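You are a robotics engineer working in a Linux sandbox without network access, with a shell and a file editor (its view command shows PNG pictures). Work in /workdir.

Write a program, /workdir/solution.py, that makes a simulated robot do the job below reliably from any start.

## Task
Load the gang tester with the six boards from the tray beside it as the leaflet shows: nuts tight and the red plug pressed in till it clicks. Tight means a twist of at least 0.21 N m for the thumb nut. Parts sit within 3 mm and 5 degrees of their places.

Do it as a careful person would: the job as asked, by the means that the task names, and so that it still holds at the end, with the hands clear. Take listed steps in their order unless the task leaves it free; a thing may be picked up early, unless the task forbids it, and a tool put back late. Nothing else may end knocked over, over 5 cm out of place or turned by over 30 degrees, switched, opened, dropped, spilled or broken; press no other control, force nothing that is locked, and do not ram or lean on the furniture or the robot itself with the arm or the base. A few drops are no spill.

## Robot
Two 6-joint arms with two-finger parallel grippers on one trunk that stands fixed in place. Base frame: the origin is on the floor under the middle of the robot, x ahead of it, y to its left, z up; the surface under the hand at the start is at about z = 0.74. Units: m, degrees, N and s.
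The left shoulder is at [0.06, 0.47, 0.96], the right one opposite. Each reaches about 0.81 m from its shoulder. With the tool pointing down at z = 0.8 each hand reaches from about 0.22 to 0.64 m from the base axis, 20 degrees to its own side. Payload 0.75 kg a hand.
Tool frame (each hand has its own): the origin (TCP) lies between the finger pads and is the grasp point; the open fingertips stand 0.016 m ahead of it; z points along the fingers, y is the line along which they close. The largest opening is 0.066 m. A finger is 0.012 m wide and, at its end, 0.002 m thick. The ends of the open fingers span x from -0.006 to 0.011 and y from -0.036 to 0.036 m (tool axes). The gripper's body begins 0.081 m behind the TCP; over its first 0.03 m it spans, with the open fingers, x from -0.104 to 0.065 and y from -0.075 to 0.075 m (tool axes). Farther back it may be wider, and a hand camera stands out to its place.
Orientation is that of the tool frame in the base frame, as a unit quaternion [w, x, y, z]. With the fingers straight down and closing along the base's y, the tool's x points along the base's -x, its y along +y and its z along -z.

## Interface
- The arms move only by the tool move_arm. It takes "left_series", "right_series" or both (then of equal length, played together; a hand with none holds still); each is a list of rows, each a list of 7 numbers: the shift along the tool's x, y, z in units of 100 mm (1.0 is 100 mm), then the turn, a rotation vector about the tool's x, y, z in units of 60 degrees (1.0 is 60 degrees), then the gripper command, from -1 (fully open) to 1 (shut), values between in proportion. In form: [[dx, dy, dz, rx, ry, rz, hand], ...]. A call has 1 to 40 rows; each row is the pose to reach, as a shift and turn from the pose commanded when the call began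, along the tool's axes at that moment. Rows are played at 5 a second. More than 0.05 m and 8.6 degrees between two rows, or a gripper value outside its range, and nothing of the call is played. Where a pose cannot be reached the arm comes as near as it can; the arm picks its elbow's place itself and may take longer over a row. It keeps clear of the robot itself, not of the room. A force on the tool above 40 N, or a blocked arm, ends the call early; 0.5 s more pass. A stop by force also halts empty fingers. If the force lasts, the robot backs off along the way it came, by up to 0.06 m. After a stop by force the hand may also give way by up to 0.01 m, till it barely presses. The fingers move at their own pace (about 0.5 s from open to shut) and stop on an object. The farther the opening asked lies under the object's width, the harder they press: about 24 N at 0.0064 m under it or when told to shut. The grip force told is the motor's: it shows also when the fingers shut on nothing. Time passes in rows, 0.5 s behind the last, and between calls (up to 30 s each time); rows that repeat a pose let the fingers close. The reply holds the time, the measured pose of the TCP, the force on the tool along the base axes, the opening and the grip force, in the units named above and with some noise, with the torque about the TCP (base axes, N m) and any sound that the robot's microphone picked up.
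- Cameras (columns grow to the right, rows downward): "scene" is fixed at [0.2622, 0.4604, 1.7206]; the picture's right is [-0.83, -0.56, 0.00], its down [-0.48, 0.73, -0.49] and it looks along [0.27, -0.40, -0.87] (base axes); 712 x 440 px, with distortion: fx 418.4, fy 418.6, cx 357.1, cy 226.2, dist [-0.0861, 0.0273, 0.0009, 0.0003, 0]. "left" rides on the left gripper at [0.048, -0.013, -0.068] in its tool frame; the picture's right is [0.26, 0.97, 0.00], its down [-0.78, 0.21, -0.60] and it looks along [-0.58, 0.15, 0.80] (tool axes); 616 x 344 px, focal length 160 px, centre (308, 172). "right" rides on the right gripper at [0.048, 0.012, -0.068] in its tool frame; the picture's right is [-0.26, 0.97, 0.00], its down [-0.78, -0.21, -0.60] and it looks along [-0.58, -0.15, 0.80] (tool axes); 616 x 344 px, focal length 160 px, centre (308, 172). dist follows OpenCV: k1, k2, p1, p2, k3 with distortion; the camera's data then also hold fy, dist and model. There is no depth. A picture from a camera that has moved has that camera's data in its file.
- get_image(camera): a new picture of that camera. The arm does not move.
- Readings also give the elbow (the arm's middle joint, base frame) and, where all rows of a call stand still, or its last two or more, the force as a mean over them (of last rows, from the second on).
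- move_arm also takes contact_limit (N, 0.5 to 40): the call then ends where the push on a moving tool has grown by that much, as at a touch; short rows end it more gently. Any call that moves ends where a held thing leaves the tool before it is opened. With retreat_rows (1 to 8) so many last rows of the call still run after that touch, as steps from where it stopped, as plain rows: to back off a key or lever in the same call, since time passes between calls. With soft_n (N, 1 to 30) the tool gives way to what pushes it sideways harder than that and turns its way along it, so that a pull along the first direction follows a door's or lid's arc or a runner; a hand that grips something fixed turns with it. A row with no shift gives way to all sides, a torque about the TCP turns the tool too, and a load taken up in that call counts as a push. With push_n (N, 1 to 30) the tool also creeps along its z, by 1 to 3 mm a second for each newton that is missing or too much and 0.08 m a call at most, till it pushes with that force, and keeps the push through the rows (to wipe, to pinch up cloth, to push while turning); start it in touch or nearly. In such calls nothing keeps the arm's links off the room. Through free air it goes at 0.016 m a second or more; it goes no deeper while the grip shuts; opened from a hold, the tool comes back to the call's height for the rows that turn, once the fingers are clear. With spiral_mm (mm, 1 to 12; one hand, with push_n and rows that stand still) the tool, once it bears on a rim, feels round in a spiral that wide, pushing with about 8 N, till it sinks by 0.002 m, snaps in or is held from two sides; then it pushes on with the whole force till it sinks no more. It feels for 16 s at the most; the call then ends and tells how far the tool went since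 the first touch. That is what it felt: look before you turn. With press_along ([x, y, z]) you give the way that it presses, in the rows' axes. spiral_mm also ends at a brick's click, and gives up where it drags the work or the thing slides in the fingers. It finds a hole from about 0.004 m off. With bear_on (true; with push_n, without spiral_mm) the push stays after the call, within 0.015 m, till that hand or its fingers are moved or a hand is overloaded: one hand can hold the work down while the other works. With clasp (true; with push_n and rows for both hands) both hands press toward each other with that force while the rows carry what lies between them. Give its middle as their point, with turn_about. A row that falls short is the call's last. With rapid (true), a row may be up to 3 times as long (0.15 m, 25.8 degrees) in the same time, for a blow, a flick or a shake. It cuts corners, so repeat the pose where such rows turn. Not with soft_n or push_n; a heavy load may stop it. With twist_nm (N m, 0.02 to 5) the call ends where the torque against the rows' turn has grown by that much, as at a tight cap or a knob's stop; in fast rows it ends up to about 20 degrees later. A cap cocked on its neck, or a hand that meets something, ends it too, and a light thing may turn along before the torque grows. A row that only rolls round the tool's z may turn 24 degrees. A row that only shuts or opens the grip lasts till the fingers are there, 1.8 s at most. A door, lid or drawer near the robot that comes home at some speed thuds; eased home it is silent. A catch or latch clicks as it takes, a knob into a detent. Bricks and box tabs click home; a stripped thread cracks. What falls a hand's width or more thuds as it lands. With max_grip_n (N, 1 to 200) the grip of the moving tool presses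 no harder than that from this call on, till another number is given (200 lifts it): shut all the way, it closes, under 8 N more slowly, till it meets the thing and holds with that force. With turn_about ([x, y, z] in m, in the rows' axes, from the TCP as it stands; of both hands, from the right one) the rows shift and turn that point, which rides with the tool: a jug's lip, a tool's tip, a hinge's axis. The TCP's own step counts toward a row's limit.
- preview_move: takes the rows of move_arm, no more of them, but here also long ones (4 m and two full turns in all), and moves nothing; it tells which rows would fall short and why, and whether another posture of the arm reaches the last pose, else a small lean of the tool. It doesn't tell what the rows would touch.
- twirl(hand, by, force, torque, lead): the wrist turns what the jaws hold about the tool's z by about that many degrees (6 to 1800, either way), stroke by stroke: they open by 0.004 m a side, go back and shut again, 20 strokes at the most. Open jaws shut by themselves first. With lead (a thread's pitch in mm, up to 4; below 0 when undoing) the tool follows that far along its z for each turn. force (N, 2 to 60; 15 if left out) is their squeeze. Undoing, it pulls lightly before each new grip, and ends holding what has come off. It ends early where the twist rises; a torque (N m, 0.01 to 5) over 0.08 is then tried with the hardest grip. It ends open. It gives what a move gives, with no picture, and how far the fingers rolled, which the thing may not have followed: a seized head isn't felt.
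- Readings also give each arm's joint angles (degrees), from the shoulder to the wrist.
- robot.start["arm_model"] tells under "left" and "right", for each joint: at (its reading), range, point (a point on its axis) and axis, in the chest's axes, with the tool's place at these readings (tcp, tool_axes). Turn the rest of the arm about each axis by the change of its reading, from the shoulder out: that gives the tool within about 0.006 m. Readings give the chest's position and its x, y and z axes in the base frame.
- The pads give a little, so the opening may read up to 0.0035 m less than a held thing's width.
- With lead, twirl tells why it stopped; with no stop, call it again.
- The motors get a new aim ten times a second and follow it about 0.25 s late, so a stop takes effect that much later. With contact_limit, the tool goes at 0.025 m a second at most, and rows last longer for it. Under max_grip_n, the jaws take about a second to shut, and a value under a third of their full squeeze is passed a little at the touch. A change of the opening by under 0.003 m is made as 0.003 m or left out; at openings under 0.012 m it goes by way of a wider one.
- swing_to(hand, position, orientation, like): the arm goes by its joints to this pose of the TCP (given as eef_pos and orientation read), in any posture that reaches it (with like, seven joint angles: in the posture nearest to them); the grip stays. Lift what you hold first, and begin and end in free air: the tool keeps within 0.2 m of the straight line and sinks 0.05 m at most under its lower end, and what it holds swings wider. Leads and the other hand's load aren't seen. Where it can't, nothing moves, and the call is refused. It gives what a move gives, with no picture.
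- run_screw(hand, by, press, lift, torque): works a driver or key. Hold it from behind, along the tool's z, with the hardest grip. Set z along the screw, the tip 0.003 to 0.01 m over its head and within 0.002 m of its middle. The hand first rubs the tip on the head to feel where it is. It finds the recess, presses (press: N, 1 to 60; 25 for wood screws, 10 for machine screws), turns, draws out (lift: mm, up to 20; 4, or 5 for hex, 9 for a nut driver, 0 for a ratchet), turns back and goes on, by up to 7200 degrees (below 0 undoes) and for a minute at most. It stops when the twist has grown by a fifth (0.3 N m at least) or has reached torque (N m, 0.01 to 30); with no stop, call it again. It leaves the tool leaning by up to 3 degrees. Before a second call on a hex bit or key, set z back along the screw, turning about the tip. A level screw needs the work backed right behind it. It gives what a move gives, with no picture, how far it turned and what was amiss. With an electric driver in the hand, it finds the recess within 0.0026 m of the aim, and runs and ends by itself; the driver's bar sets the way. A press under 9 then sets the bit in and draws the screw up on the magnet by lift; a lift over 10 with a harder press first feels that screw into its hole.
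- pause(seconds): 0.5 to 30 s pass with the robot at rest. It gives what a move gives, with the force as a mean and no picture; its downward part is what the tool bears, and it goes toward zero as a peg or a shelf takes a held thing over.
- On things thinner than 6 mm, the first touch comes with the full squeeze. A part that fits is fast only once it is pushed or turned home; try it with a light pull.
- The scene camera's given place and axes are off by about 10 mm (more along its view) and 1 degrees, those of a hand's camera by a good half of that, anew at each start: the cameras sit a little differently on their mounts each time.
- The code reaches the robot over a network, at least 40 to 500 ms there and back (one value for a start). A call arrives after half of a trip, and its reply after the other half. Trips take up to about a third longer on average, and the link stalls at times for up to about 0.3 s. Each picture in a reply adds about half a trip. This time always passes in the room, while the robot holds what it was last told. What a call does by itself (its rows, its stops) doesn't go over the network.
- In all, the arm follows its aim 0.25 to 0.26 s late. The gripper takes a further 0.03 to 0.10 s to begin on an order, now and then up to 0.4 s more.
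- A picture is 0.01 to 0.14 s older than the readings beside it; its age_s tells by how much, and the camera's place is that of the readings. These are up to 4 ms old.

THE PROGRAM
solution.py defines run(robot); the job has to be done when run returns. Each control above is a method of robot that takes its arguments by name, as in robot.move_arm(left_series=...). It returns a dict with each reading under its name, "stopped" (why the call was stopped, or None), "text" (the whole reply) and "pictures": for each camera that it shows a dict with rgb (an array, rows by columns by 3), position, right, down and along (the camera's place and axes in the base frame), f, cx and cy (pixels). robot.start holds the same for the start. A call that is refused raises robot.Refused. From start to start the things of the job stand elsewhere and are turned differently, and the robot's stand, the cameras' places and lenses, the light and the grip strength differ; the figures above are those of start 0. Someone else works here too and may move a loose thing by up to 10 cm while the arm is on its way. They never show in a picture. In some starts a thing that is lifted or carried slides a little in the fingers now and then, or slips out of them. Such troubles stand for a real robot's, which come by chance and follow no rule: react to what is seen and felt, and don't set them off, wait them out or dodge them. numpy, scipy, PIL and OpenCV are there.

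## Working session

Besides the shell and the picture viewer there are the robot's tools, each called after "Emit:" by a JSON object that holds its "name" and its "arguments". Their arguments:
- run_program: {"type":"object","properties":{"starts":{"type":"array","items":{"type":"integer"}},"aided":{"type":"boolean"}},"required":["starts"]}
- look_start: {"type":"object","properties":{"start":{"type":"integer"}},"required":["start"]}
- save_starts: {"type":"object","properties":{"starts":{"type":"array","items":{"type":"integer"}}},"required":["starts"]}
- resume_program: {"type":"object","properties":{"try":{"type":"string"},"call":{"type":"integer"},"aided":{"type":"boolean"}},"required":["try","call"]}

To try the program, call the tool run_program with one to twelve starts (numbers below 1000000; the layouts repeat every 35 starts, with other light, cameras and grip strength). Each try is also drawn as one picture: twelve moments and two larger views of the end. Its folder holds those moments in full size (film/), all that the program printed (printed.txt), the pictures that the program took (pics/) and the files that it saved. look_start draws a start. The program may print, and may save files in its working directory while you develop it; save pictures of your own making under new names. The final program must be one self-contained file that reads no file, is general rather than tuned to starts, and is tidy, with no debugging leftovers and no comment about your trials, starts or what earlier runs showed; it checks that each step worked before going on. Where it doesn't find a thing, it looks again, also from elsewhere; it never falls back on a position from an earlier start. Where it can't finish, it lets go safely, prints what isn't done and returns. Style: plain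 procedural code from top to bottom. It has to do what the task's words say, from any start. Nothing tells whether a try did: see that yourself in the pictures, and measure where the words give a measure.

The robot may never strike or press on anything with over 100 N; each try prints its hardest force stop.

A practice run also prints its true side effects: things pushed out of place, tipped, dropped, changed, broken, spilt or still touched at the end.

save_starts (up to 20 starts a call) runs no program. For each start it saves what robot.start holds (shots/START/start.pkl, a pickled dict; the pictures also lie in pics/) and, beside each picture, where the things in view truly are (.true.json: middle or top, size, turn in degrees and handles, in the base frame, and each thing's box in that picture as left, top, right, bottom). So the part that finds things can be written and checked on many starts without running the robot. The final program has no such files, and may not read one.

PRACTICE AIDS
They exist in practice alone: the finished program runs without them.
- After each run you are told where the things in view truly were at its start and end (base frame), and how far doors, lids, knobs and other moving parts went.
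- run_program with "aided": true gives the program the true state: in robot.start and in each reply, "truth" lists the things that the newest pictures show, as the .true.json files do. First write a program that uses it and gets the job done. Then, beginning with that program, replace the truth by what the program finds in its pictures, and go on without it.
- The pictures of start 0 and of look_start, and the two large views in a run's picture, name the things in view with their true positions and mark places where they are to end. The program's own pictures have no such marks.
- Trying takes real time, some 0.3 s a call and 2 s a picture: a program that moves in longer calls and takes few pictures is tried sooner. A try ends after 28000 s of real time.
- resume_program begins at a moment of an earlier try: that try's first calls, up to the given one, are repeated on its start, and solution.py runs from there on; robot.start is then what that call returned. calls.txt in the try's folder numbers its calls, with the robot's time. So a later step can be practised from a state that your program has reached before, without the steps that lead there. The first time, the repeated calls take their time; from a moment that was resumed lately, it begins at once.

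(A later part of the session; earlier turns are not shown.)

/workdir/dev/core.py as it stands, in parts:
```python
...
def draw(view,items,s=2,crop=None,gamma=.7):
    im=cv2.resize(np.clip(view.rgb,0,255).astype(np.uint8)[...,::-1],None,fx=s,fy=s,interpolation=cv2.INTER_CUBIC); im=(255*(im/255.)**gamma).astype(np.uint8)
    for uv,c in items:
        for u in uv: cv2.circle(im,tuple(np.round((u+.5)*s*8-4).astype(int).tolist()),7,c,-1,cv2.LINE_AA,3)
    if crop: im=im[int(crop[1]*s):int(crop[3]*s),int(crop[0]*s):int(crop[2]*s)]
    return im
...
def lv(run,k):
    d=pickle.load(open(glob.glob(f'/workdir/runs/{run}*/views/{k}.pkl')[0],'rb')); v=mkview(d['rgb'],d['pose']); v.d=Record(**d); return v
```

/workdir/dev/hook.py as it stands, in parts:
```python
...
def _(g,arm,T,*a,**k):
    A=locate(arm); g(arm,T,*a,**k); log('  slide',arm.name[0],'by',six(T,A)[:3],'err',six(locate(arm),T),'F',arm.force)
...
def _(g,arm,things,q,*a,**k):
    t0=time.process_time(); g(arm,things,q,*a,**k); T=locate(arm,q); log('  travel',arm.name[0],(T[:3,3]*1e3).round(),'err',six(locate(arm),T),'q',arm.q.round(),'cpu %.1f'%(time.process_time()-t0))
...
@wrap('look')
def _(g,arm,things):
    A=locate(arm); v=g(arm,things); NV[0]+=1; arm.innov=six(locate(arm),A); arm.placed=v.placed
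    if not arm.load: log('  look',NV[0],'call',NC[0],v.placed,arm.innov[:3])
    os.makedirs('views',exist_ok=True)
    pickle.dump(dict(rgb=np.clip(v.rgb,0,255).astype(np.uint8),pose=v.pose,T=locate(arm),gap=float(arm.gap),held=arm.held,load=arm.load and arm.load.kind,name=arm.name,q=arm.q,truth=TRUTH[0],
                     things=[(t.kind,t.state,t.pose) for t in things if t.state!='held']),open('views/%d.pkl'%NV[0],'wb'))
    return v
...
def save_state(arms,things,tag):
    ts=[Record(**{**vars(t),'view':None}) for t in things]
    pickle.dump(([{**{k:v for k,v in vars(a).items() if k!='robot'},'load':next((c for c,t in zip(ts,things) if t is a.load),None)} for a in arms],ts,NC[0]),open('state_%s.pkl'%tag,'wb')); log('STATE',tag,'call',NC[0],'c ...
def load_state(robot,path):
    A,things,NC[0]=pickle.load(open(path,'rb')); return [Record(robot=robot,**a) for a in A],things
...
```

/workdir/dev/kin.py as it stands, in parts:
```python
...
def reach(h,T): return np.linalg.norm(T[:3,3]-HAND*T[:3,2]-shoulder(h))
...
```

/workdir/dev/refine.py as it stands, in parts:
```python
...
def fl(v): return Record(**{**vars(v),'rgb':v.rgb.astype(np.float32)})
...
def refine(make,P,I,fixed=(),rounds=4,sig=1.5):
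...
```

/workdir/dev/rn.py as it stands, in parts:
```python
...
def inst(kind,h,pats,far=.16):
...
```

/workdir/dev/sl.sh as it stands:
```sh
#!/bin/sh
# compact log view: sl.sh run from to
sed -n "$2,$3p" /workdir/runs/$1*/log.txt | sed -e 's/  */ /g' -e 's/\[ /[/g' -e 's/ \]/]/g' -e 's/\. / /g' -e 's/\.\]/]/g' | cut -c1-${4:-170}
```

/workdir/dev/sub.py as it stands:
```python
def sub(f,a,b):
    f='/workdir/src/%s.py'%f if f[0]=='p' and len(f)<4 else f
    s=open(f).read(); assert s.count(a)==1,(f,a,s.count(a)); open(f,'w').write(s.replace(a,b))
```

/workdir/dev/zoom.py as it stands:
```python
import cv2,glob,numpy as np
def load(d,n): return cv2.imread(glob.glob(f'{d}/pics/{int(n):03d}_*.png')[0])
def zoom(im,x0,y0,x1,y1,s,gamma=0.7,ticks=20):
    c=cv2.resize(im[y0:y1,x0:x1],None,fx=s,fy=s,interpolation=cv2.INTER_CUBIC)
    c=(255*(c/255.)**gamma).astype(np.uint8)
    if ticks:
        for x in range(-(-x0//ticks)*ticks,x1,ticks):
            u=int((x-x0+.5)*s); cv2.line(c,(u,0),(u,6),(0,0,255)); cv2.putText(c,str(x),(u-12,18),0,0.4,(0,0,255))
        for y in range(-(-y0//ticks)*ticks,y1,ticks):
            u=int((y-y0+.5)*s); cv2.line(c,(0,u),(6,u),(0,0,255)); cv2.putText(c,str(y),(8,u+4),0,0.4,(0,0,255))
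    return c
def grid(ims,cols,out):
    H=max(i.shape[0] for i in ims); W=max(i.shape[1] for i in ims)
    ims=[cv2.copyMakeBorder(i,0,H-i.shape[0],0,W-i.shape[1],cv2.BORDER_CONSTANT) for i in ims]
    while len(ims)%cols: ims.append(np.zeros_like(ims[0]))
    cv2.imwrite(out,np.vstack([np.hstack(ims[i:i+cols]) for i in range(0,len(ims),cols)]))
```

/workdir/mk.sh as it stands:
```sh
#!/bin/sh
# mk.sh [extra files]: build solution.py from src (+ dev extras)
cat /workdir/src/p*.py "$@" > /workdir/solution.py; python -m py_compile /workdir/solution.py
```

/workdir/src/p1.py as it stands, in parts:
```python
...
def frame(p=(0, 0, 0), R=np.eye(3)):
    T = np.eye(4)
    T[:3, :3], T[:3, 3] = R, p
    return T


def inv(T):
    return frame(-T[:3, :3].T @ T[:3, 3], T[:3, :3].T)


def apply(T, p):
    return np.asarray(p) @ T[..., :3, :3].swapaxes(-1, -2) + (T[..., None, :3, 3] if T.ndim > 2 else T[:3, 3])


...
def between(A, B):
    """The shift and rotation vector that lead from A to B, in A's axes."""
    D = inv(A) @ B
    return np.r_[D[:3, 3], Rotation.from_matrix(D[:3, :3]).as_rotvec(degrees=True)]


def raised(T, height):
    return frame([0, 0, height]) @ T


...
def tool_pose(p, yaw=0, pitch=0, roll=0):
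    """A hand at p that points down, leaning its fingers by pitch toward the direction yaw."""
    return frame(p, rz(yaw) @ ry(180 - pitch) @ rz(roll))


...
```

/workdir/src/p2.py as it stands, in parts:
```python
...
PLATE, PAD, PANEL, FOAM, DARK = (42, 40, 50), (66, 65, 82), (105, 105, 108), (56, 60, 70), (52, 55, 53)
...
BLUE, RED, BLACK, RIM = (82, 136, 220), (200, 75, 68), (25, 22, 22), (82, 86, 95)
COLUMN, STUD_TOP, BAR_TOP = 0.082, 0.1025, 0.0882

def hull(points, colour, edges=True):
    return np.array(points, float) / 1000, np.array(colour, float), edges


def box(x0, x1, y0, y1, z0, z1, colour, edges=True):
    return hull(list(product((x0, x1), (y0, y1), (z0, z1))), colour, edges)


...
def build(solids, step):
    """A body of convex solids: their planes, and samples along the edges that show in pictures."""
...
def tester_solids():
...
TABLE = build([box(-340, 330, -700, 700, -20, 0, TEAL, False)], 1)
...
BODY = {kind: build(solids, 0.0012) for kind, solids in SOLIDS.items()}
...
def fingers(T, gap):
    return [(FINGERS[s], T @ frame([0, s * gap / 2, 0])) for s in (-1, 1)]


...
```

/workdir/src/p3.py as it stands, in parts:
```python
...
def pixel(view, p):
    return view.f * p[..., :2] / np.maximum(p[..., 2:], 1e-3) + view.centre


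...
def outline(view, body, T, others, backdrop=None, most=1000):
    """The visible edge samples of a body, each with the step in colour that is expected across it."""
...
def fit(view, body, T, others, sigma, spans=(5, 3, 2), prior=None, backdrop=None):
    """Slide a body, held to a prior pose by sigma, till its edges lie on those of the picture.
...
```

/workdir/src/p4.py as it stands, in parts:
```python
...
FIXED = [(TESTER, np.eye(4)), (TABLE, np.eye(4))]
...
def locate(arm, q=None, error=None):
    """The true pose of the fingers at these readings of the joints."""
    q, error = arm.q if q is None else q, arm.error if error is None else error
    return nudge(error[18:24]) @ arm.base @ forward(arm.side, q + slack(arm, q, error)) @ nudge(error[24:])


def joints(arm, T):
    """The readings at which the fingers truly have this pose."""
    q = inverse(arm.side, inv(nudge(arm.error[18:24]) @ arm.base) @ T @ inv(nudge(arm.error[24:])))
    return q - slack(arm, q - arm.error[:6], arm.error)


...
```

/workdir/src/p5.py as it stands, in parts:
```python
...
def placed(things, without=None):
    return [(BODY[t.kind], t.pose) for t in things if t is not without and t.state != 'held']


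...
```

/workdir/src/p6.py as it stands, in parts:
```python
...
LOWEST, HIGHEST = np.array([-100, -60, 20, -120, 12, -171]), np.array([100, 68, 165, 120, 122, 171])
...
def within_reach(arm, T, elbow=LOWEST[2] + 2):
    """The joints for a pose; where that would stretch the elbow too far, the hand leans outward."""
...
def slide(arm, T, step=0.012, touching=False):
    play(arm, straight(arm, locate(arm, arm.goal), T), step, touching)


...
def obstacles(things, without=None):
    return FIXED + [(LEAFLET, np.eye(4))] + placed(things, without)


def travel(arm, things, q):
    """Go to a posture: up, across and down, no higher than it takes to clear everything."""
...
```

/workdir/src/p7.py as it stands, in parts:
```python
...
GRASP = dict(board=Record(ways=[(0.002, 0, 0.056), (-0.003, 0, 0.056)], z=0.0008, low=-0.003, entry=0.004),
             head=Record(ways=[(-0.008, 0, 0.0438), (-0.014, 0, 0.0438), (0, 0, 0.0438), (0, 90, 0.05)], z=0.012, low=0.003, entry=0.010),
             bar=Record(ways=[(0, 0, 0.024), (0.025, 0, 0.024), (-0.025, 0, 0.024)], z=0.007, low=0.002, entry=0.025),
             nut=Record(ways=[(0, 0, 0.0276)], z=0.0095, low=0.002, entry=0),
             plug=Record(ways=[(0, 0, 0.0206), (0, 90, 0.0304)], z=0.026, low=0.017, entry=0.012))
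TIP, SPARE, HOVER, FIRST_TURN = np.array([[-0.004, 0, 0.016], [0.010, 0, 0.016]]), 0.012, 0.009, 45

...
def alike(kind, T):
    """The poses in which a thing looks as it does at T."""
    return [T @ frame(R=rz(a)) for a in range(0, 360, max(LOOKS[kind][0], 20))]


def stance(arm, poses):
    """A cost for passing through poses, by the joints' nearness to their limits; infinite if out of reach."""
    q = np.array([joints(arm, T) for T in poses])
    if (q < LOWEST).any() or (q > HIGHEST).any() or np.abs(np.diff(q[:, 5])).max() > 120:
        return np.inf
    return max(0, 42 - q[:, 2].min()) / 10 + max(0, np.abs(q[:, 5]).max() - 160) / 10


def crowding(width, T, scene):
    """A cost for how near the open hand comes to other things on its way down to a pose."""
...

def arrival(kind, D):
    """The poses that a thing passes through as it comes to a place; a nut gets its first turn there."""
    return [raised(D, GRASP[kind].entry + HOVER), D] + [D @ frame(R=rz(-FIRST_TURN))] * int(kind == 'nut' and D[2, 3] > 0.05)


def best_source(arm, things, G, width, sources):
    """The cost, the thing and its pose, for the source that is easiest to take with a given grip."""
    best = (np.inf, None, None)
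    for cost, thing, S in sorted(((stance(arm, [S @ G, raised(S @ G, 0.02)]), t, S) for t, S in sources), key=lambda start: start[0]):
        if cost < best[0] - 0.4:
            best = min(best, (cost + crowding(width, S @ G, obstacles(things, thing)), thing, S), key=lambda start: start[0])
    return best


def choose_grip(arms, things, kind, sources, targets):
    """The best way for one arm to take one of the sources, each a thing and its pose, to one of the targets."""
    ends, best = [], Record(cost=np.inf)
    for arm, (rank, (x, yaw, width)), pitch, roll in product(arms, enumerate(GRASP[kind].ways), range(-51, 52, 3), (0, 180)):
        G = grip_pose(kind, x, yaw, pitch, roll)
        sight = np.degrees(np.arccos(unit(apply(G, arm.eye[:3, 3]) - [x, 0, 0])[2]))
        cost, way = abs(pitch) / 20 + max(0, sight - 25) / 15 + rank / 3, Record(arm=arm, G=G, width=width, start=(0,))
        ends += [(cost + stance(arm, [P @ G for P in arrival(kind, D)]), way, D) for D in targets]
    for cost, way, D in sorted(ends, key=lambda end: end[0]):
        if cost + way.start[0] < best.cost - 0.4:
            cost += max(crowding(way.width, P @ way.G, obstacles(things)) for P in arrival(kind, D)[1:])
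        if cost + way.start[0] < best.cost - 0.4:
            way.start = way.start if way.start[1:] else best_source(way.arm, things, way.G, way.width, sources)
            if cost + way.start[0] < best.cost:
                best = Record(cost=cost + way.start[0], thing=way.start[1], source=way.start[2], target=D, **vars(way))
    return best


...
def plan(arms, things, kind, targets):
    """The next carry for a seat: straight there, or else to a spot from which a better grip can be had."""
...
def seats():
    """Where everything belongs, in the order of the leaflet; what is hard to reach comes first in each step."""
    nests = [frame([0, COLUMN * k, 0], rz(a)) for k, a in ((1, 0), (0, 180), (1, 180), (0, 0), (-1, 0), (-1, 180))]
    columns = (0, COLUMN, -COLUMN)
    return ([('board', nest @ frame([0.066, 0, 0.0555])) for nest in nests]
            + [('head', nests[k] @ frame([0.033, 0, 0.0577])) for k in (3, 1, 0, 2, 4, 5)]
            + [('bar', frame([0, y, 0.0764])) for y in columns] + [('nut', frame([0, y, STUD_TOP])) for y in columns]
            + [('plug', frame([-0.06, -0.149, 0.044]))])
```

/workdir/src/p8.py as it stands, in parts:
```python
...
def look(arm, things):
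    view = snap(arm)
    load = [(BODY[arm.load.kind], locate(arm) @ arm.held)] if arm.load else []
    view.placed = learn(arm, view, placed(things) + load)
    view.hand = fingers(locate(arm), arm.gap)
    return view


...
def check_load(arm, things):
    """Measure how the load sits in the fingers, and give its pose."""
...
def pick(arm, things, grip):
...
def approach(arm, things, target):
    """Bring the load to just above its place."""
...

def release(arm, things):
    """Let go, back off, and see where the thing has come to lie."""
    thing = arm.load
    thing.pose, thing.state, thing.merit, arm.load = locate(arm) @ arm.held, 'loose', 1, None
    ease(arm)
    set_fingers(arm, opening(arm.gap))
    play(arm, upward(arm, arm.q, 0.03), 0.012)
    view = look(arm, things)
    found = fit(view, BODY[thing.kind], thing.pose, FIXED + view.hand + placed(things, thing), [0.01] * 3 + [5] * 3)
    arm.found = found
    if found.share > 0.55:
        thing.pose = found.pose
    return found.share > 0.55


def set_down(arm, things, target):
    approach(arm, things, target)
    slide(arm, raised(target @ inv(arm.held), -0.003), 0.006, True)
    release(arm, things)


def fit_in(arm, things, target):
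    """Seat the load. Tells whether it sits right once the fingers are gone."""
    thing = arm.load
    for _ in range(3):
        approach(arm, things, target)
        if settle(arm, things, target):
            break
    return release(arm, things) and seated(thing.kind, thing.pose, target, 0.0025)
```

```bash
cd /workdir; grep -E " K |TEXT|STATE|Error|  s " runs/021*/log.txt | python -c "
import sys,re
row=''
for l in sys.stdin:
    l=re.sub(' +',' ',l.strip()); w=l.split()
    if w[1]=='s': row+=' |%s %s %s'%(w[5],w[7],w[-1])
    else: print(' '.join(w[1:]).replace('TRUE ','').replace('[ ','[').split(' F ')[0][:120],row); row=''
"
```

```text
STATE hover call 535 cpu 5 real 20 
STATE pressed call 538 cpu 6 real 24 
STATE on call 553 cpu 9 real 41 
K 0 + [-0.5 -0.2 103. ] y178 t0 fit 0.95/97 [-0.1 0. 94.9] gap 28.9 28.9  |0.12 -0.04 -0.21 |-0.09 -0.18 -0.45 |0.09 -0.13 -0.10
K 1 + [-0.5 -0.2 102. ] y82 t0 fit 0.95/93 [-0. -0.1 94.6] gap 28.9 28.9  |0.05 -0.01 0.24 |0.07 -0.21 -0.35 |0.07 -0.15 -0.34
K 2 + [-0.5 -0.2 102. ] y-16 t0 fit 0.95/94 [-0. 0. 94.2] gap 28.9 28.5  |0.09 0.03 0.18 |0.08 -0.13 -0.23 |0.10 -0.09 -0.29
K 3 + [-0.5 -0.2 102. ] y-118 t0 fit 0.94/94 [-0. -0. 93.9] gap 27.8 27.0  |0.11 -0.05 -0.04 |0.09 -0.14 -0.45 |0.10 -0.16 -0.49
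K 4 + [-0.5 -0.2 101. ] y149 t0 fit 0.91/96 [-0. 0.1 93.6] gap 27.8 27.0  |0.11 -0.12 -0.20 |0.11 -0.08 0.07 |0.13 -0.05 0.00
K 5 + [-0.5 -0.2 101. ] y58 t0 fit 0.94/83 [-0. -0.1 93.3] gap 27.8 27.0  |0.08 -0.20 -0.38 |0.07 -0.22 -0.39 |0.13 -0.07 -0.19
K 6 + [-0.5 -0.2 101. ] y-32 t0 fit 0.96/76 [-0. -0. 92.9] gap 28.1 27.0  |0.11 -0.05 -0.27 |0.06 -0.26 -0.89 |0.13 -0.14 -0.64
K 7 + [-0.5 -0.2 100. ] y-122 t0 fit 0.94/72 [-0. -0.1 92.6] gap 28.1 27.0  |0.04 -0.12 0.05 |0.06 -0.24 -0.89 |0.12 -0.16 -0.90
K 8 + [-0.5 -0.2 100. ] y148 t0 fit 0.97/71 [-0. -0. 92.3] gap 28.1 27.0  |0.09 -0.06 -0.09 |0.08 -0.25 -0.62 |0.09 -0.20 -0.82
K 9 + [-0.5 -0.2 100. ] y58 t0 fit 0.92/72 [-0. -0. 91.9] gap 27.8 27.0  |0.11 -0.03 -0.19 |0.04 -0.24 -0.68 |0.15 -0.19 -0.72
K 10 + [-0.5 -0.2 99. ] y-32 t0 fit 0.97/70 [-0. 0. 91.7] gap 28.1 27.0  |0.05 -0.14 -0.24 |0.04 -0.23 -0.98 |0.13 -0.17 -0.78
K 11 + [-0.5 -0.2 99. ] y-122 t0 fit 0.94/71 [-0. -0.1 91.3] gap 28.1 27.0  |0.05 -0.13 -0.04 |0.08 -0.20 -0.83 |0.15 -0.15 -0.72
K 12 + [-0.5 -0.2 99. ] y148 t0 fit 0.96/71 [-0. -0. 91.2] gap 28.1 27.0  |0.08 -0.11 -0.18 |0.06 -0.25 -0.96 |0.10 -0.19 -0.86
K 13 + [-0.5 -0.2 98. ] y58 t0 fit 0.93/72 [-0. -0.1 90.7] gap 28.1 27.0  |0.08 -0.07 -0.16 |0.06 -0.19 -0.85 |0.13 -0.10 -0.98
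K 14 + [-0.5 -0.2 98. ] y-32 t0 fit 0.97/70 [-0. -0. 90.5] gap 28.1 27.0  |0.07 -0.11 -0.37 |0.12 -0.17 -0.93 |0.10 -0.15 -0.69
K 15 + [-0.5 -0.2 98. ] y-122 t0 fit 0.96/70 [-0. -0.2 90.1] gap 28.1 27.0  |0.06 -0.10 -0.15 |0.05 -0.22 -0.87 |0.14 -0.19 -0.70
STATE k16 call 669 cpu 19 real 200 
K 16 + [-0.5 -0.2 97. ] y148 t0 fit 0.97/70 [-0. -0.1 89.8] gap 28.1 27.0  |0.02 -0.04 -0.41 |0.05 -0.25 -0.95 |0.14 -0.13 -0.57
K 17 + [-0.5 -0.2 97. ] y58 t0 fit 0.96/70 [-0. -0.1 89.5] gap 28.1 27.0  |0.09 0.01 0.15 |0.03 -0.24 -0.90 |0.09 -0.17 -0.81
STATE k18 call 683 cpu 20 real 221 
K 18 + [-0.5 -0.2 97. ] y-32 t0 fit 0.91/69 [-0. -0.1 89.2] gap 28.1 27.0  |0.13 0.05 0.17 |0.00 -0.28 -0.84 |0.09 -0.24 -0.87
K 19 + [-0.5 -0.2 96. ] y-122 t0 fit 0.90/69 [-0. -0.1 89. ] gap 28.1 27.0  |0.06 -0.05 0.35 |0.05 -0.25 -0.91 |0.12 -0.20 -0.72
STATE k20 call 697 cpu 22 real 243 
K 20 + [-0.5 -0.2 96. ] y148 t0 fit 0.88/67 [0. 0. 88.5] gap 28.1 27.0  |0.05 -0.09 -0.30 |0.06 -0.24 -1.05 |0.09 -0.21 -0.74
K 21 + [-0.5 -0.2 96. ] y58 t0 fit 0.87/67 [-0. -0.1 88.4] gap 28.1 27.0  |0.11 -0.09 -0.47 |0.01 -0.23 -0.72 |0.10 -0.22 -0.86
K 22 + [-0.5 -0.2 96. ] y-32 t0 fit 0.84/67 [-0. -0.1 88.2] gap 28.1 27.0  |0.07 -0.02 0.22 |0.05 -0.21 -0.97 |0.17 -0.16 -0.68
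K 23 + [-0.5 -0.2 95. ] y-76 t0 fit 0.85/67 [-0. -0.1 88. ] gap 28.1 27.0  |0.28 -0.03 -0.06 |0.28 0.22 1.26 |0.36 0.08 0.09
K 24 + [-0.5 -0.2 95. ] y-76 t0 fit 0.84/67 [-0.1 -0.2 88. ] gap 27.8 27.0  |0.30 0.13 0.82 |0.37 0.16 1.15 |0.27 0.06 0.06
K 25 + [-0.5 -0.2 95. ] y-77 t0 fit 0.83/66 [-0. -0.2 88. ] gap 28.1 27.4  |0.36 0.17 0.77 |0.43 0.18 1.16 |0.17 0.02 0.03
K 26 + [-0.5 -0.2 95. ] y-77 t0 fit 0.86/66 [-0. -0.2 88. ] gap 28.1 27.4  |0.34 0.13 0.80 |0.46 0.23 1.30 |0.07 -0.00 -0.06
K 27 + [-0.5 -0.2 95. ] y-78 t0 fit 0.84/67 [-0. -0.1 88. ] gap 28.1 27.4  |0.34 0.14 0.66 |0.40 0.27 1.39 |0.09 -0.03 -0.41
K 28 + [-0.5 -0.2 95. ] y-78 t0 fit 0.85/66 [-0. -0.1 88. ] gap 28.1 27.4  |0.34 0.14 0.72 |0.47 0.26 1.28 |0.12 -0.06 -0.30
K 29 + [-0.5 -0.2 95. ] y-79 t0 fit 0.86/66 [-0. -0.1 87.9] gap 28.1 27.4  |0.31 0.16 1.05 |0.47 0.24 1.31 |-0.08 -0.01 0.15
K 30 + [-0.5 -0.2 95. ] y-79 t0 fit 0.85/66 [-0. -0.1 88. ] gap 28.1 27.4  |0.32 0.15 0.79 |0.42 0.22 1.30 |0.01 0.01 0.15
K 31 + [-0.5 -0.2 95. ] y-80 t0 fit 0.85/66 [-0. -0.1 88. ] gap 28.1 27.4  |0.34 0.15 1.11 |0.30 0.26 1.31 |0.17 0.02 0.06
K 32 + [-0.5 -0.2 95. ] y-80 t0 fit 0.86/66 [-0. -0.1 88.1] gap 28.1 27.8  |0.36 0.19 1.06 |0.51 0.26 1.46 |0.11 0.04 0.19
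K 33 + [-0.5 -0.2 95. ] y-81 t0 fit 0.84/67 [-0. -0.1 88. ] gap 28.5 27.8  |0.30 0.20 1.32 |0.46 0.23 1.28 |0.10 0.01 -0.18
STATE turned call 795 cpu 30 real 402 
```

```bash
cd /workdir/dev; cat > t46.py <<'E'
from core import *
v=lv('020',14); d=v.d; sc=FIXED+fingers(d.T,d.gap)+[(BODY[k],T) for k,s,T in d.things if k!='nut']
P=frame([0,0,.0953]); ims=[]
for sig in ([.01]*3+[5]*3,[.003]*3+[2]*3,[.0003,.0003,.003,.1,.1,.1]):
    f=fit(v,BODY['nut'],P,sc,sig); print('%.2f/%d'%(f.share,f.count),between(P,f.pose)*[1e3,1e3,1e3,1,1,1])
    u=pixel(v,apply(inv(v.pose),P[:3,3])); x,y=int(u[0]),int(u[1])
    ims.append(draw(v,[(outline(v,BODY['nut'],f.pose,sc).uv,(0,0,255))],4,(x-40,y-35,x+40,y+45),.5))
cv2.imwrite('/workdir/v/a.png',np.hstack(ims))
E
python t46.py
```

```text
0.78/155 [-4.31 -0.64  2.9  -0.8   2.75 -0.91]
0.80/161 [-1.39 -0.25  0.92 -0.36  0.87 -0.01]
0.78/161 [-0.03 -0.02  0.01 -0.    0.    0.  ]
```

View /workdir/v/a.png

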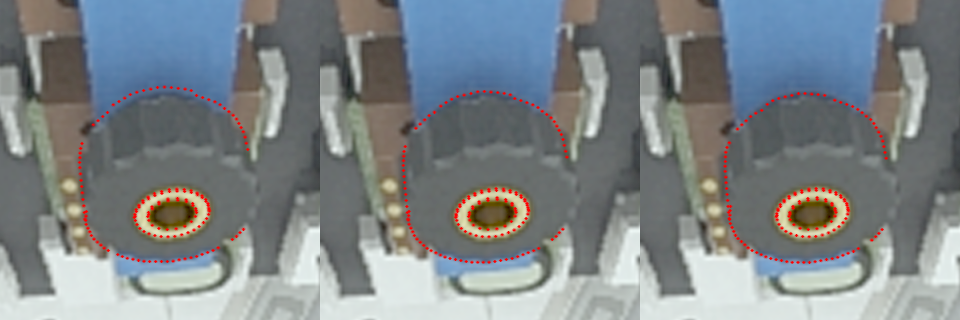

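```bash
cd /workdir; python - <<'E'
import sys; sys.path.insert(0,'dev')
from sub import sub
s=open('src/p7.py').read()
i,j=s.index('def arrival('),s.index('def best_source')
s=s[:i]+s[j:]; open('src/p7.py','w').write(s)
sub('p7','''def stance(arm, poses):
    """A cost for passing through poses, by the joints' nearness to their limits; infinite if out of reach."""
    q = np.array([joints(arm, T) for T in poses])
    if (q < LOWEST).any() or (q > HIGHEST).any() or np.abs(np.diff(q[:, 5])).max() > 120:''','''def stance(arm, T, height):
    """A cost for working at a pose and above it, by the joints' nearness to their limits; infinite if out of reach."""
    q = np.array([joints(arm, raised(T, h)) for h in (0, height)])
    if (q < LOWEST).any() or (q > HIGHEST).any():''')
sub('p7','stance(arm, [S @ G, raised(S @ G, 0.02)])','stance(arm, S @ G, 0.02)')
sub('p7','stance(arm, [P @ G for P in arrival(kind, D)])','stance(arm, D @ G, GRASP[kind].entry + HOVER)')
sub('p7','max(crowding(way.width, P @ way.G, obstacles(things)) for P in arrival(kind, D)[1:])','crowding(way.width, D @ way.G, obstacles(things))')
sub('p7','TIP, SPARE, HOVER, FIRST_TURN = np.array([[-0.004, 0, 0.016], [0.010, 0, 0.016]]), 0.012, 0.009, 45','TIP, SPARE, HOVER = np.array([[-0.004, 0, 0.016], [0.010, 0, 0.016]]), 0.012, 0.009')
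sub('p7','low=0.002, entry=0)','low=0.002, entry=0.0075)')
sub('p7','frame([0, y, STUD_TOP])','frame([0, y, 0.0955])')
sub('p2','COLUMN, STUD_TOP, BAR_TOP = 0.082, 0.1025, 0.0882','COLUMN, BAR_TOP = 0.082, 0.0882')
sub('p8','''    found = fit(view, BODY[thing.kind], thing.pose, FIXED + view.hand + placed(things, thing), [0.01] * 3 + [5] * 3)
''','''    found = inspect(view, thing, things, target)
''')
sub('p8','''def release(arm, things):''','''def inspect(view, thing, things, target):
    """Fit a thing where it was let go. Where the picture agrees as well with its standing over the target, that holds."""
    body, scene = BODY[thing.kind], FIXED + view.hand + placed(things, thing)
    free = fit(view, body, thing.pose, scene, [0.01] * 3 + [5] * 3)
    over = fit(view, body, target, scene, [0.001, 0.001, 0.005, 2, 2, 3])
    return over if over.share > free.share - 0.04 else free


def release(arm, things, target):''')
sub('p8','''0.006, True)
    release(arm, things)''','''0.006, True)
    release(arm, things, target)''')
sub('p8','return release(arm, things) and','return release(arm, things, target) and')
sub('p9','        release(arm, things)','        release(arm, things, locate(arm) @ arm.held)')
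sub('dev/hook.py','''def _(g,arm,things):
    t=arm.load; r=g(arm,things);''','''def _(g,arm,things,*a):
    t=arm.load; r=g(arm,things,*a);''')
E
cat > dev/ex13.py <<'E'
def main(robot):
    arms,things=load_state(robot,'/workdir/runs/018_start13/state_15.pkl')
    kind,seat=seats()[18]; grip=plan(arms,things,kind,alike(kind,seat)); D=grip.target; arm=grip.arm
    arm.grip=-1.
    for a,p,r in ((0,10,0),(-60,30,0),(40,30,180)):
        travel(arm,things,within_reach(arm,tool_pose(seat[:3,3]+[0,0,.045],a,p,r))); look(arm,things)
    for a,p,r in ((0,35,0),(-60,35,0),(60,35,0)):
        travel(arm,things,within_reach(arm,tool_pose(grip.source[:3,3]+[0,0,.06],a,p,r))); look(arm,things)
    pick(arm,things,grip); approach(arm,things,D); save_state(arms,things,'hover')
    P=check_load(arm,things); shift=-(P-D)[:3,3]*[1,1,0]*.7
    for d in (.008,.002,-.003,-.007,-.011,-.015,-.019,-.023):
        slide(arm,frame(shift)@raised(D@inv(arm.held),d),.004,True); P=check_load(arm,things); shift-=(P-D)[:3,3]*[1,1,0]*.5
    release(arm,things,D)
E
./mk.sh dev/hook.py dev/ex13.py
```

```text
(no output)
```

Emit:
{"name": "resume_program", "arguments": {"try": "runs/018_start13", "call": 521, "aided": true}}

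```text
start 13: the program ran to its end; ended at 1084 s after 45 calls; force stops 1, the hardest at 47 N; side effects: gt key is still touched; picture: runs/022_start13/film.png
truly, at the start (base frame, m): untested board middle [0.559, 0.39, 0.777], turned -91.0 degrees; probe head middle [0.393, -0.248, 0.751], turned -74.0 degrees; untested board middle [0.558, 0.316, 0.777], turned -91.0 degrees; probe head middle [0.347, -0.332, 0.751], turned -102.0 degrees; untested board middle [0.558, 0.242, 0.777], turned -91.0 degrees; probe head middle [0.425, -0.412, 0.751], turned -54.0 degrees; untested board middle [0.455, 0.391, 0.777], turned -91.0 degrees; probe head middle [0.522, -0.27, 0.751], turned -97.0 degrees; untested board middle [0.454, 0.317, 0.777], turned -91.0 degrees; probe head middle [0.593, -0.267, 0.751], turned -83.0 degrees; untested board middle [0.454, 0.243, 0.777], turned -91.0 degrees; probe head middle [0.527, -0.336, 0.751], turned -96.0 degrees; clamp bar middle [0.687, -0.27, 0.746], turned -101.0 degrees; clamp bar middle [0.648, -0.333, 0.746], turned -92.0 degrees; clamp bar middle [0.69, -0.382, 0.746], turned -91.0 degrees; thumb nut middle [0.585, -0.438, 0.747], turned -74.0 degrees
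truly, at the end (base frame, m): untested board middle [0.625, -0.112, 0.797], turned -90.0 degrees; probe head middle [0.591, -0.112, 0.809], turned -90.0 degrees; untested board middle [0.493, -0.029, 0.797], turned 90.0 degrees; probe head middle [0.525, -0.112, 0.809], turned 90.0 degrees; untested board middle [0.493, -0.111, 0.797], turned 90.0 degrees; probe head middle [0.525, 0.052, 0.809], turned 90.0 degrees; untested board middle [0.493, 0.051, 0.797], turned 90.0 degrees; probe head middle [0.591, -0.03, 0.809], turned -91.0 degrees; untested board middle [0.625, 0.051, 0.797], turned -90.0 degrees; probe head middle [0.591, 0.052, 0.809], turned -90.0 degrees; untested board middle [0.625, -0.029, 0.797], turned -90.0 degrees; probe head middle [0.526, -0.03, 0.809], turned 90.0 degrees; clamp bar middle [0.559, 0.051, 0.822], turned 90.0 degrees; clamp bar middle [0.559, -0.029, 0.822], turned -90.0 degrees; clamp bar middle [0.559, -0.111, 0.822], turned -90.0 degrees; thumb nut middle [0.585, -0.438, 0.747], turned -74.0 degrees
^^^^^^^^^^^^^^^^^^^^^^^^^^^^^^^^^^^^^
  File "solution.py", line 651, in play
    send(arm, aims[1:] + [aim, aim])
    ~~~~^^^^^^^^^^^^^^^^^^^^^^^^^^^^
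  File "solution.py", line 637, in send
    raise Trouble(reason)
<run_path>.Trouble: stopped in row 11 (right hand): the force on the tool passed its limit at 47 N (the readings are from after the stop); the commanded pose is now the measured one
```

```bash
cd /workdir; dev/sl.sh 022 1 200 | grep -vE " look |travel"; cd dev; cat > t47.py <<'E'
from core import *
ims=[]
for k in (1,2,3,4,5,6,8,9,11,14):
    v=lv('022',k); c=[-.06,-.149,.055] if k<4 or k>10 else [-.041,-.449,.02] if k<9 else v.d.T[:3,3]
    u=pixel(v,apply(inv(v.pose),c)); x,y=int(u[0]),int(np.clip(u[1],42,300))
    ims.append(draw(v,[],3,(x-42,y-42,x+42,y+42),.55)[::-1,::-1])
cv2.imwrite('/workdir/v/a.png',np.vstack([np.hstack(ims[:5]),np.hstack(ims[5:])]))
E
python t47.py
```

```text
 0.0 PLAN plug r c0.7 p0 flip from [-41 -449 0 166] to [-60 -149 44 0] call 521 cpu 0.3
1035.4 TEXT move_arm | right hand out of reach, approached as far as the arm can: row 20 (row 20: the arm can't take that pose from this posture; short by 0.008 m and 0.0
1051.1 update board0 head0 bar0 nut3 plug1 new [] gone [] cpu 0.2
1052.8 slide r by [2.8 3.8 -20.7] err [-0.9 -1.3 -0.9 0.1 0.1 0.1] F [-0.4 -0.2 1.2]
1054.7 slide r by [1.2 1.4 -14.7] err [-0.4 -1 -1.2 0 -0 -0.1] F [2.1 -1.2 2]
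1055.9 fingers 0 ->20.7 moved [-0.2 0.5 -0.2] F [-2.8 0.1 1.6]
1057.7 load v9 - 0.82/132 slip [1.1 0.5 -1.9] off [16 -298.5 -13.2 2.7 0.5 167.8] up -12.6 Fz -5 
1065.2 load v10 + 0.78/123 slip [-0.1 -0.7 -2.4] off [-0.2 1.5 41.2 -0.5 -2.7 -0.2] up 42.0 Fz 0 
1066.9 slide r by [1.7 -1.8 -20.1] err [-1.2 0.7 0.7 0.1 0.1 0.1] F [-6.3 -3.7 0.6]
1066.9 load v11 + 0.68/131 slip [0.1 0.1 -0.1] off [-0.9 0.7 21.8 -0.4 -0.1 0] up 21.9 Fz 1 
1066.9 STATE hover call 553 cpu 6 real 37
1066.9 load v12 + 0.67/134 slip [0.1 0.1 0] off [-0.8 0.6 21.9 -0.7 -0.1 0] up 22.0 Fz 1 
1069.7 slide r by [1.4 -1.3 -13.9] err [-0 0.6 1.2 0.2 -0 0] F [1.9 1.2 5.3]
1069.7 load v13 + 0.73/118 slip [-4.4 -0.1 10.6] off [-3.9 0.5 9.3 0.1 10.6 0.8] up 12.1 Fz 5 
1073.2 slide r by [0.4 -1.1 -7.3] err [-5.1 1.9 4.2 -0.3 0.7 0.3] F [-2.9 -0.2 5.2]
1073.2 load v14 + 0.80/109 slip [-0.1 -0.4 -0] off [-3.6 0.5 5.7 -0.6 0.8 0.5] up 6.0 Fz 5 
1075.2 slide r by [7.5 -1.7 -8.8] err [-7 1.7 7.7 -0.5 0.8 0.4] F [-19.5 -12 18.2]
1075.2 load v15 + 0.84/109 slip [-0.6 0.4 1.2] off [-3.6 0.4 5.2 -0.9 1.9 0.8] up 5.9 Fz 18 
1077.2 slide r by [8.7 -1.9 -12.3] err [-6.7 2.1 6.8 -0.3 0.9 0.5] F [-12.8 -5.6 20.2]
1077.2 load v16 + 0.63/112 slip [-2.6 1.3 5.6] off [-3.7 0.7 1.3 -0.7 6.5 1.4] up 3.1 Fz 20 
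1080.1 slide r by [8.2 -2.4 -12.5] err [-8.2 2.8 11.1 -0.3 0.5 0.9] F [-17.2 -9.9 15.4]
1080.1 load v17 + 0.70/119 slip [-5.5 9 19.7] off [-6.1 0.3 9.2 -0.4 20.2 1] up 14.4 Fz 15 
1083.4 TEXT move_arm | right joints allow a turn about the tool's z of: [300.0, -50.0] stops so far: 1, the hardest at 47 N stopped in row 11 (right hand): the force on t
1084.2 Traceback (most recent call last):
 File "solution.py", line 1178, in run
 try: main(robot)
 ~~~~^^^^^^^
 File "solution.py", line 1202, in main
 slide(arm,frame(shift)@raised(D@inv(arm.held),d),.004,True); P=check_load(arm,things); shift-=(P-D)[:3,3]*[1,1,0]*.5
 ~~~~~^^^^^^^^^^^^^^^^^^^^^^^^^^^^^^^^^^^^^^^^^^^^^^^^^^^^^^
 File "solution.py", line 1105, in <lambda>
 g=globals()[name]; globals()[name]=lambda *a,**k: f(g,*a,**k)
 ~^^^^^^^^^^
 File "solution.py", line 1132, in _
 A=locate(arm); g(arm,T,*a,**k); log(' slide',arm.name[0],'by',six(T,A)[:3],'err',six(locate(arm),T),'F',arm.force)
 ~^^^^^^^^^^^^^^
 File "solution.py", line 680, in slide
 play(arm, straight(arm, locate(arm, arm.goal), T), step, touching)
 ~~~~^^^^^^^^^^^^^^^^^^^^^^^^^^^^^^^^^^^^^^^^^^^^^^^^^^^^^^^^^^^^^^
 File "solution.py", line 651, in play
 send(arm, aims[1:] + [aim, aim])
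 ~~~~^^^^^^^^^^^^^^^^^^^^^^^^^^^^
 File "solution.py", line 637, in send
 raise Trouble(reason)
<run_path>.Trouble: stopped in row 11 (right hand): the force on the tool passed its limit at 47 N (the readings are from after the stop); the commanded pose is now the m
```

View /workdir/v/a.png

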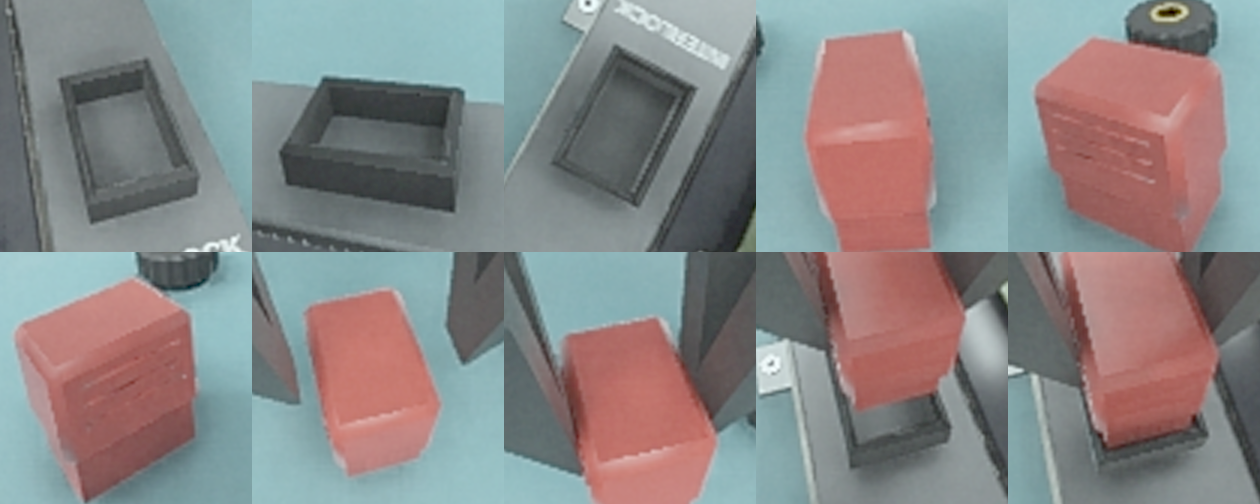

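```bash
cd /workdir/dev; grep -h "TEXT" ../runs/022*/log.txt | tail -1 | cut -c1-600; grep -h -o '"name": "[^"]*plug[^}]*}' ../shots/*/pics/*.true.json | head -2; cat > rp.py <<'E'
from rn import *
I=inst('plug',.034,['022*'],far=.2); I=[i for i in I if not i.held]; print(len(I))
def make(p):
    g=Record(**p)
    return [hull([(x*(g.a-e),y*(g.b-e),z) for x,y in product((-1,1),(-1,1)) for z,e in ((g.z0,0),(g.z1-g.c,0),(g.z1,g.e))],RED),box(-g.sa,g.sa,-g.sb,g.sb,0,g.z0,RED)]
P=refine(make,dict(a=15.2,b=10.3,z0=13,z1=34.1,c=2.1,e=2.2,sa=13.2,sb=8.7),I,fixed=('z1',),rounds=5); b=build(make(P),.0012)
ims=[]
for i in I[:5]:
    f=fit(fl(i.v),b,i.P,i.sc,[.01]*3+[.5,.5,10]); print('%.2f/%d'%(f.share,f.count),f.pose[:3,3]*1e3); u=pixel(i.v,apply(inv(i.v.pose),f.pose[:3,3]+[0,0,.018])); x,y=int(u[0]),int(u[1])
    ims.append(draw(i.v,[(outline(fl(i.v),b,f.pose,i.sc).uv,(0,255,0))],3,(x-42,y-42,x+42,y+42),.55))
# socket
def sock(p):
    g=Record(**p); x0,x1,y0,y1=g.x-g.a,g.x+g.a,g.y-g.b,g.y+g.b
    return [box(x0,x1,y,y+g.w,45,g.z,(50,52,52)) for y in (y0,y1-g.w)]+[box(x,x+g.w,y0,y1,45,g.z,(50,52,52)) for x in (x0,x1-g.w)]+[box(-123.6,123.6,-169.6,-128.4,38.3,45.6,PANEL,False)]
BARE=build(tester_solids()[:-4],.0025); J=[]
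for k in (1,2,3,10):
    v=lv('022',k); d=v.d; sc=[(TABLE,np.eye(4))]+fingers(d.T,d.gap)+[(BODY[a],T) for a,s,T in d.things]+([(BODY[d.load],d.T@d.held)] if d.load else [])
    f=fit(v,BARE,np.eye(4),sc,[.02]*3+[4]*3,(3,2,2)); v.pose=inv(f.pose)@v.pose; print(k,'%.2f/%d'%(f.share,f.count),between(np.eye(4),f.pose)*[1e3,1e3,1e3,1,1,1])
    J.append(Record(v=v,P=np.eye(4),P0=np.eye(4),sit=0,sc=sc,sigma=[1e-5]*3+[1e-3]*3,least=20))
P=refine(sock,dict(x=-60,y=-149,a=17,b=12,w=2.5,z=55.7),J,rounds=6,sig=3); b=build(sock(P),.0012); row=[]
for i in J+J[:1]:
    u=pixel(i.v,apply(inv(i.v.pose),[-.06,-.149,.055])); x,y=int(u[0]),int(u[1]); row.append(draw(i.v,[(outline(fl(i.v),b,np.eye(4),i.sc).uv,(0,255,0))],3,(x-42,y-42,x+42,y+42),.55))
cv2.imwrite('/workdir/v/a.png',np.vstack([np.hstack(ims+ims[:5-len(ims)]),np.hstack(row)]))
E
python rp.py
```

```text
1083.4 TEXT move_arm | right joints allow a turn about the tool's z of: [300.0, -50.0] stops so far: 1, the hardest at 47 N stopped in row 11 (right hand): the force on the tool passed its limit at 47 N (the readings are from after the stop); the commanded pose is now the measured one
5
0 5 [0.5  0.74] 0.5812871021291554
1 5 [0.42 0.82] 0.2507464451903897
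2 5 [0.37 0.85] 0.4861603875931026
3 5 [0.41 0.84] 0.42501853300887
4 5 [0.37 0.85] 0.4373918128640372
{'a': 15.2, 'b': 10.6, 'z0': 12.7, 'z1': 34.1, 'c': 2.2, 'e': 1.8, 'sa': 13.8, 'sb': 9.0}
0.65/159 [ -43.68 -448.13    1.58]
0.90/179 [ -42.09 -447.44    0.37]
0.84/154 [ -42.42 -445.25   -0.56]
0.85/170 [ -42.13 -446.54    1.52]
0.84/159 [ -41.79 -446.73    0.53]
1 0.85/395 [-0.22 -0.02 -0.06  0.01  0.15  0.01]
2 0.85/326 [ 0.23 -0.14 -0.46 -0.21  0.08 -0.09]
3 0.84/656 [-0.02  0.15  0.02  0.15 -0.01  0.04]
10 0.82/407 [-0.07 -0.16 -0.19 -0.16  0.01  0.03]
0 4 [0.46 0.76] 0.13135616561121627
1 4 [0.43 0.76] 0.07550637831779586
2 4 [0.43 0.77] 0.04617120051407455
3 4 [0.44 0.78] 0.03449339183341957
4 4 [0.44 0.77] 0.030439362367169896
5 4 [0.44 0.78] 0.013237996299725855
{'x': -59.8, 'y': -148.8, 'a': 17.0, 'b': 12.1, 'w': 2.3, 'z': 55.9}
```

View /workdir/v/a.png

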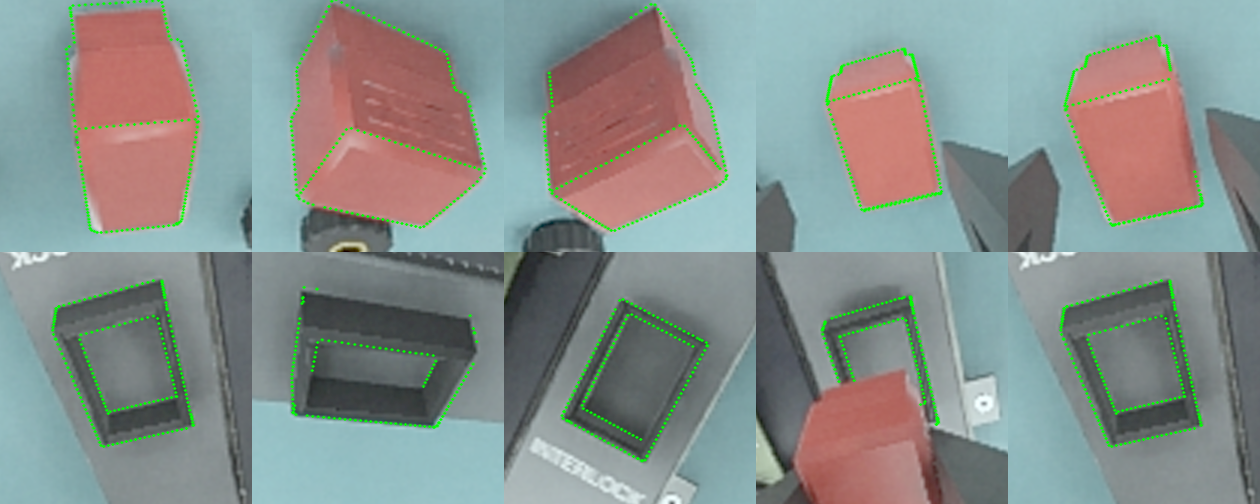

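```bash
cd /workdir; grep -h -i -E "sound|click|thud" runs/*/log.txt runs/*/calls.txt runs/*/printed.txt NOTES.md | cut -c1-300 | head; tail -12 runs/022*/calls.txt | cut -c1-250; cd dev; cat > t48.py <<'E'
from core import *
ims=[]
for k in (13,14,15,16,17):
    v=lv('022',k); d=v.d; u=pixel(v,apply(inv(v.pose),[-.06,-.149,.065])); x,y=int(u[0]),int(u[1])
    ims.append(draw(v,[],2.5,(x-50,y-50,x+50,y+70),.55)[::-1,::-1]); print(k,d.T[:3,3]*1e3)
cv2.imwrite('/workdir/v/a.png',np.hstack(ims))
E
python t48.py
```

```text
555 1069.7 s move_arm
556 1069.8 s get_image
557 1073.2 s move_arm
558 1073.3 s get_image
559 1075.2 s move_arm
560 1075.3 s get_image
561 1077.2 s move_arm
562 1077.3 s get_image
563 1080.1 s move_arm
564 1080.2 s get_image
565 1083.4 s move_arm
566 1084.2 s swing_to
13 [ -60.9  -149.57   85.25]
14 [ -66.03 -149.22   82.14]
15 [ -65.53 -149.07   81.27]
16 [ -63.59 -149.02   75.96]
17 [ -63.74 -148.93   74.56]
```

View /workdir/v/a.png

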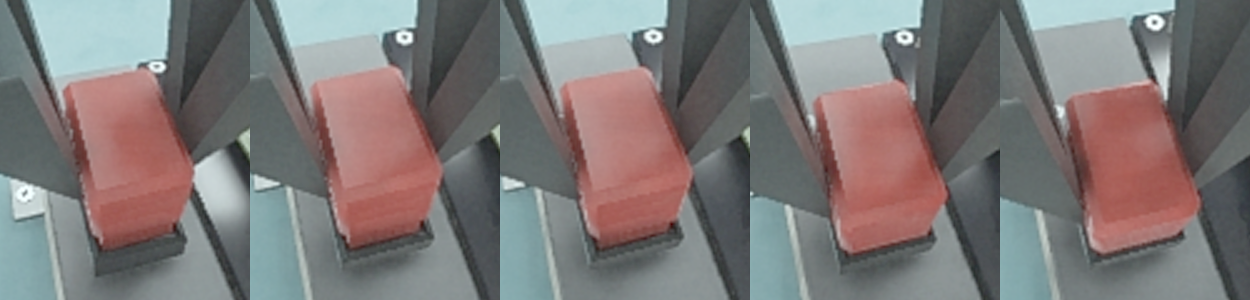

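```bash
cd /workdir/dev; cat > t49.py <<'E'
from core import *
import collections
c=collections.Counter()
for f in glob.glob('/workdir/shots/*/pics/*.true.json'):
    for t in json.load(open(f))['things']: c[t['name']]+=1
print(c)
for k in range(1,18):
    d=lv('022',k).d; print(k,len(d.truth),[(t['name'],(np.array(t['centre'])-[.5585,-.0298,.74])*1e3,t['size'],t['yaw'],t['tilt']) for t in d.truth if not any(w in t['name'] for w in('board','head','bar','nut'))],d.T[:3,3]*1e3, '' if not d.load else (d.T@d.held)[:3,3]*1e3)
E
python t49.py
```

```text
Counter({'untested board': 450, 'probe head': 450, 'clamp bar': 225, 'thumb nut': 75})
1 16 [] [ -59.94 -148.36   89.03] 
2 16 [] [ -59.44 -149.98   90.07] 
3 16 [] [ -60.02 -148.72   89.01] 
4 16 [] [ -41.45 -450.07   67.07] 
5 16 [] [ -44.44 -450.64   57.16] 
6 16 [] [ -41.86 -448.91   59.71] 
7 16 [] [ -42.31 -451.11   70.33] 
8 16 [] [ -40.31 -448.6    48.76] 
9 16 [] [ -40.43 -448.3    61.93] [ -42.94 -447.9    30.3 ]
10 16 [] [ -62.94 -148.09  117.12] [ -60.13 -148.28   85.92]
11 16 [] [ -62.3  -149.09   97.76] [ -61.04 -148.17   65.74]
12 16 [] [ -62.29 -149.06   97.73] [ -60.89 -148.27   65.79]
13 16 [] [ -60.9  -149.57   85.25] [ -59.48 -148.48   53.39]
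14 16 [] [ -66.03 -149.22   82.14] [ -63.49 -148.43   50.15]
15 16 [] [ -65.53 -149.07   81.27] [ -63.07 -148.26   48.84]
16 16 [] [ -63.59 -149.02   75.96] [ -61.11 -148.31   43.95]
17 16 [] [ -63.74 -148.93   74.56] [ -60.66 -148.05   44.06]
```

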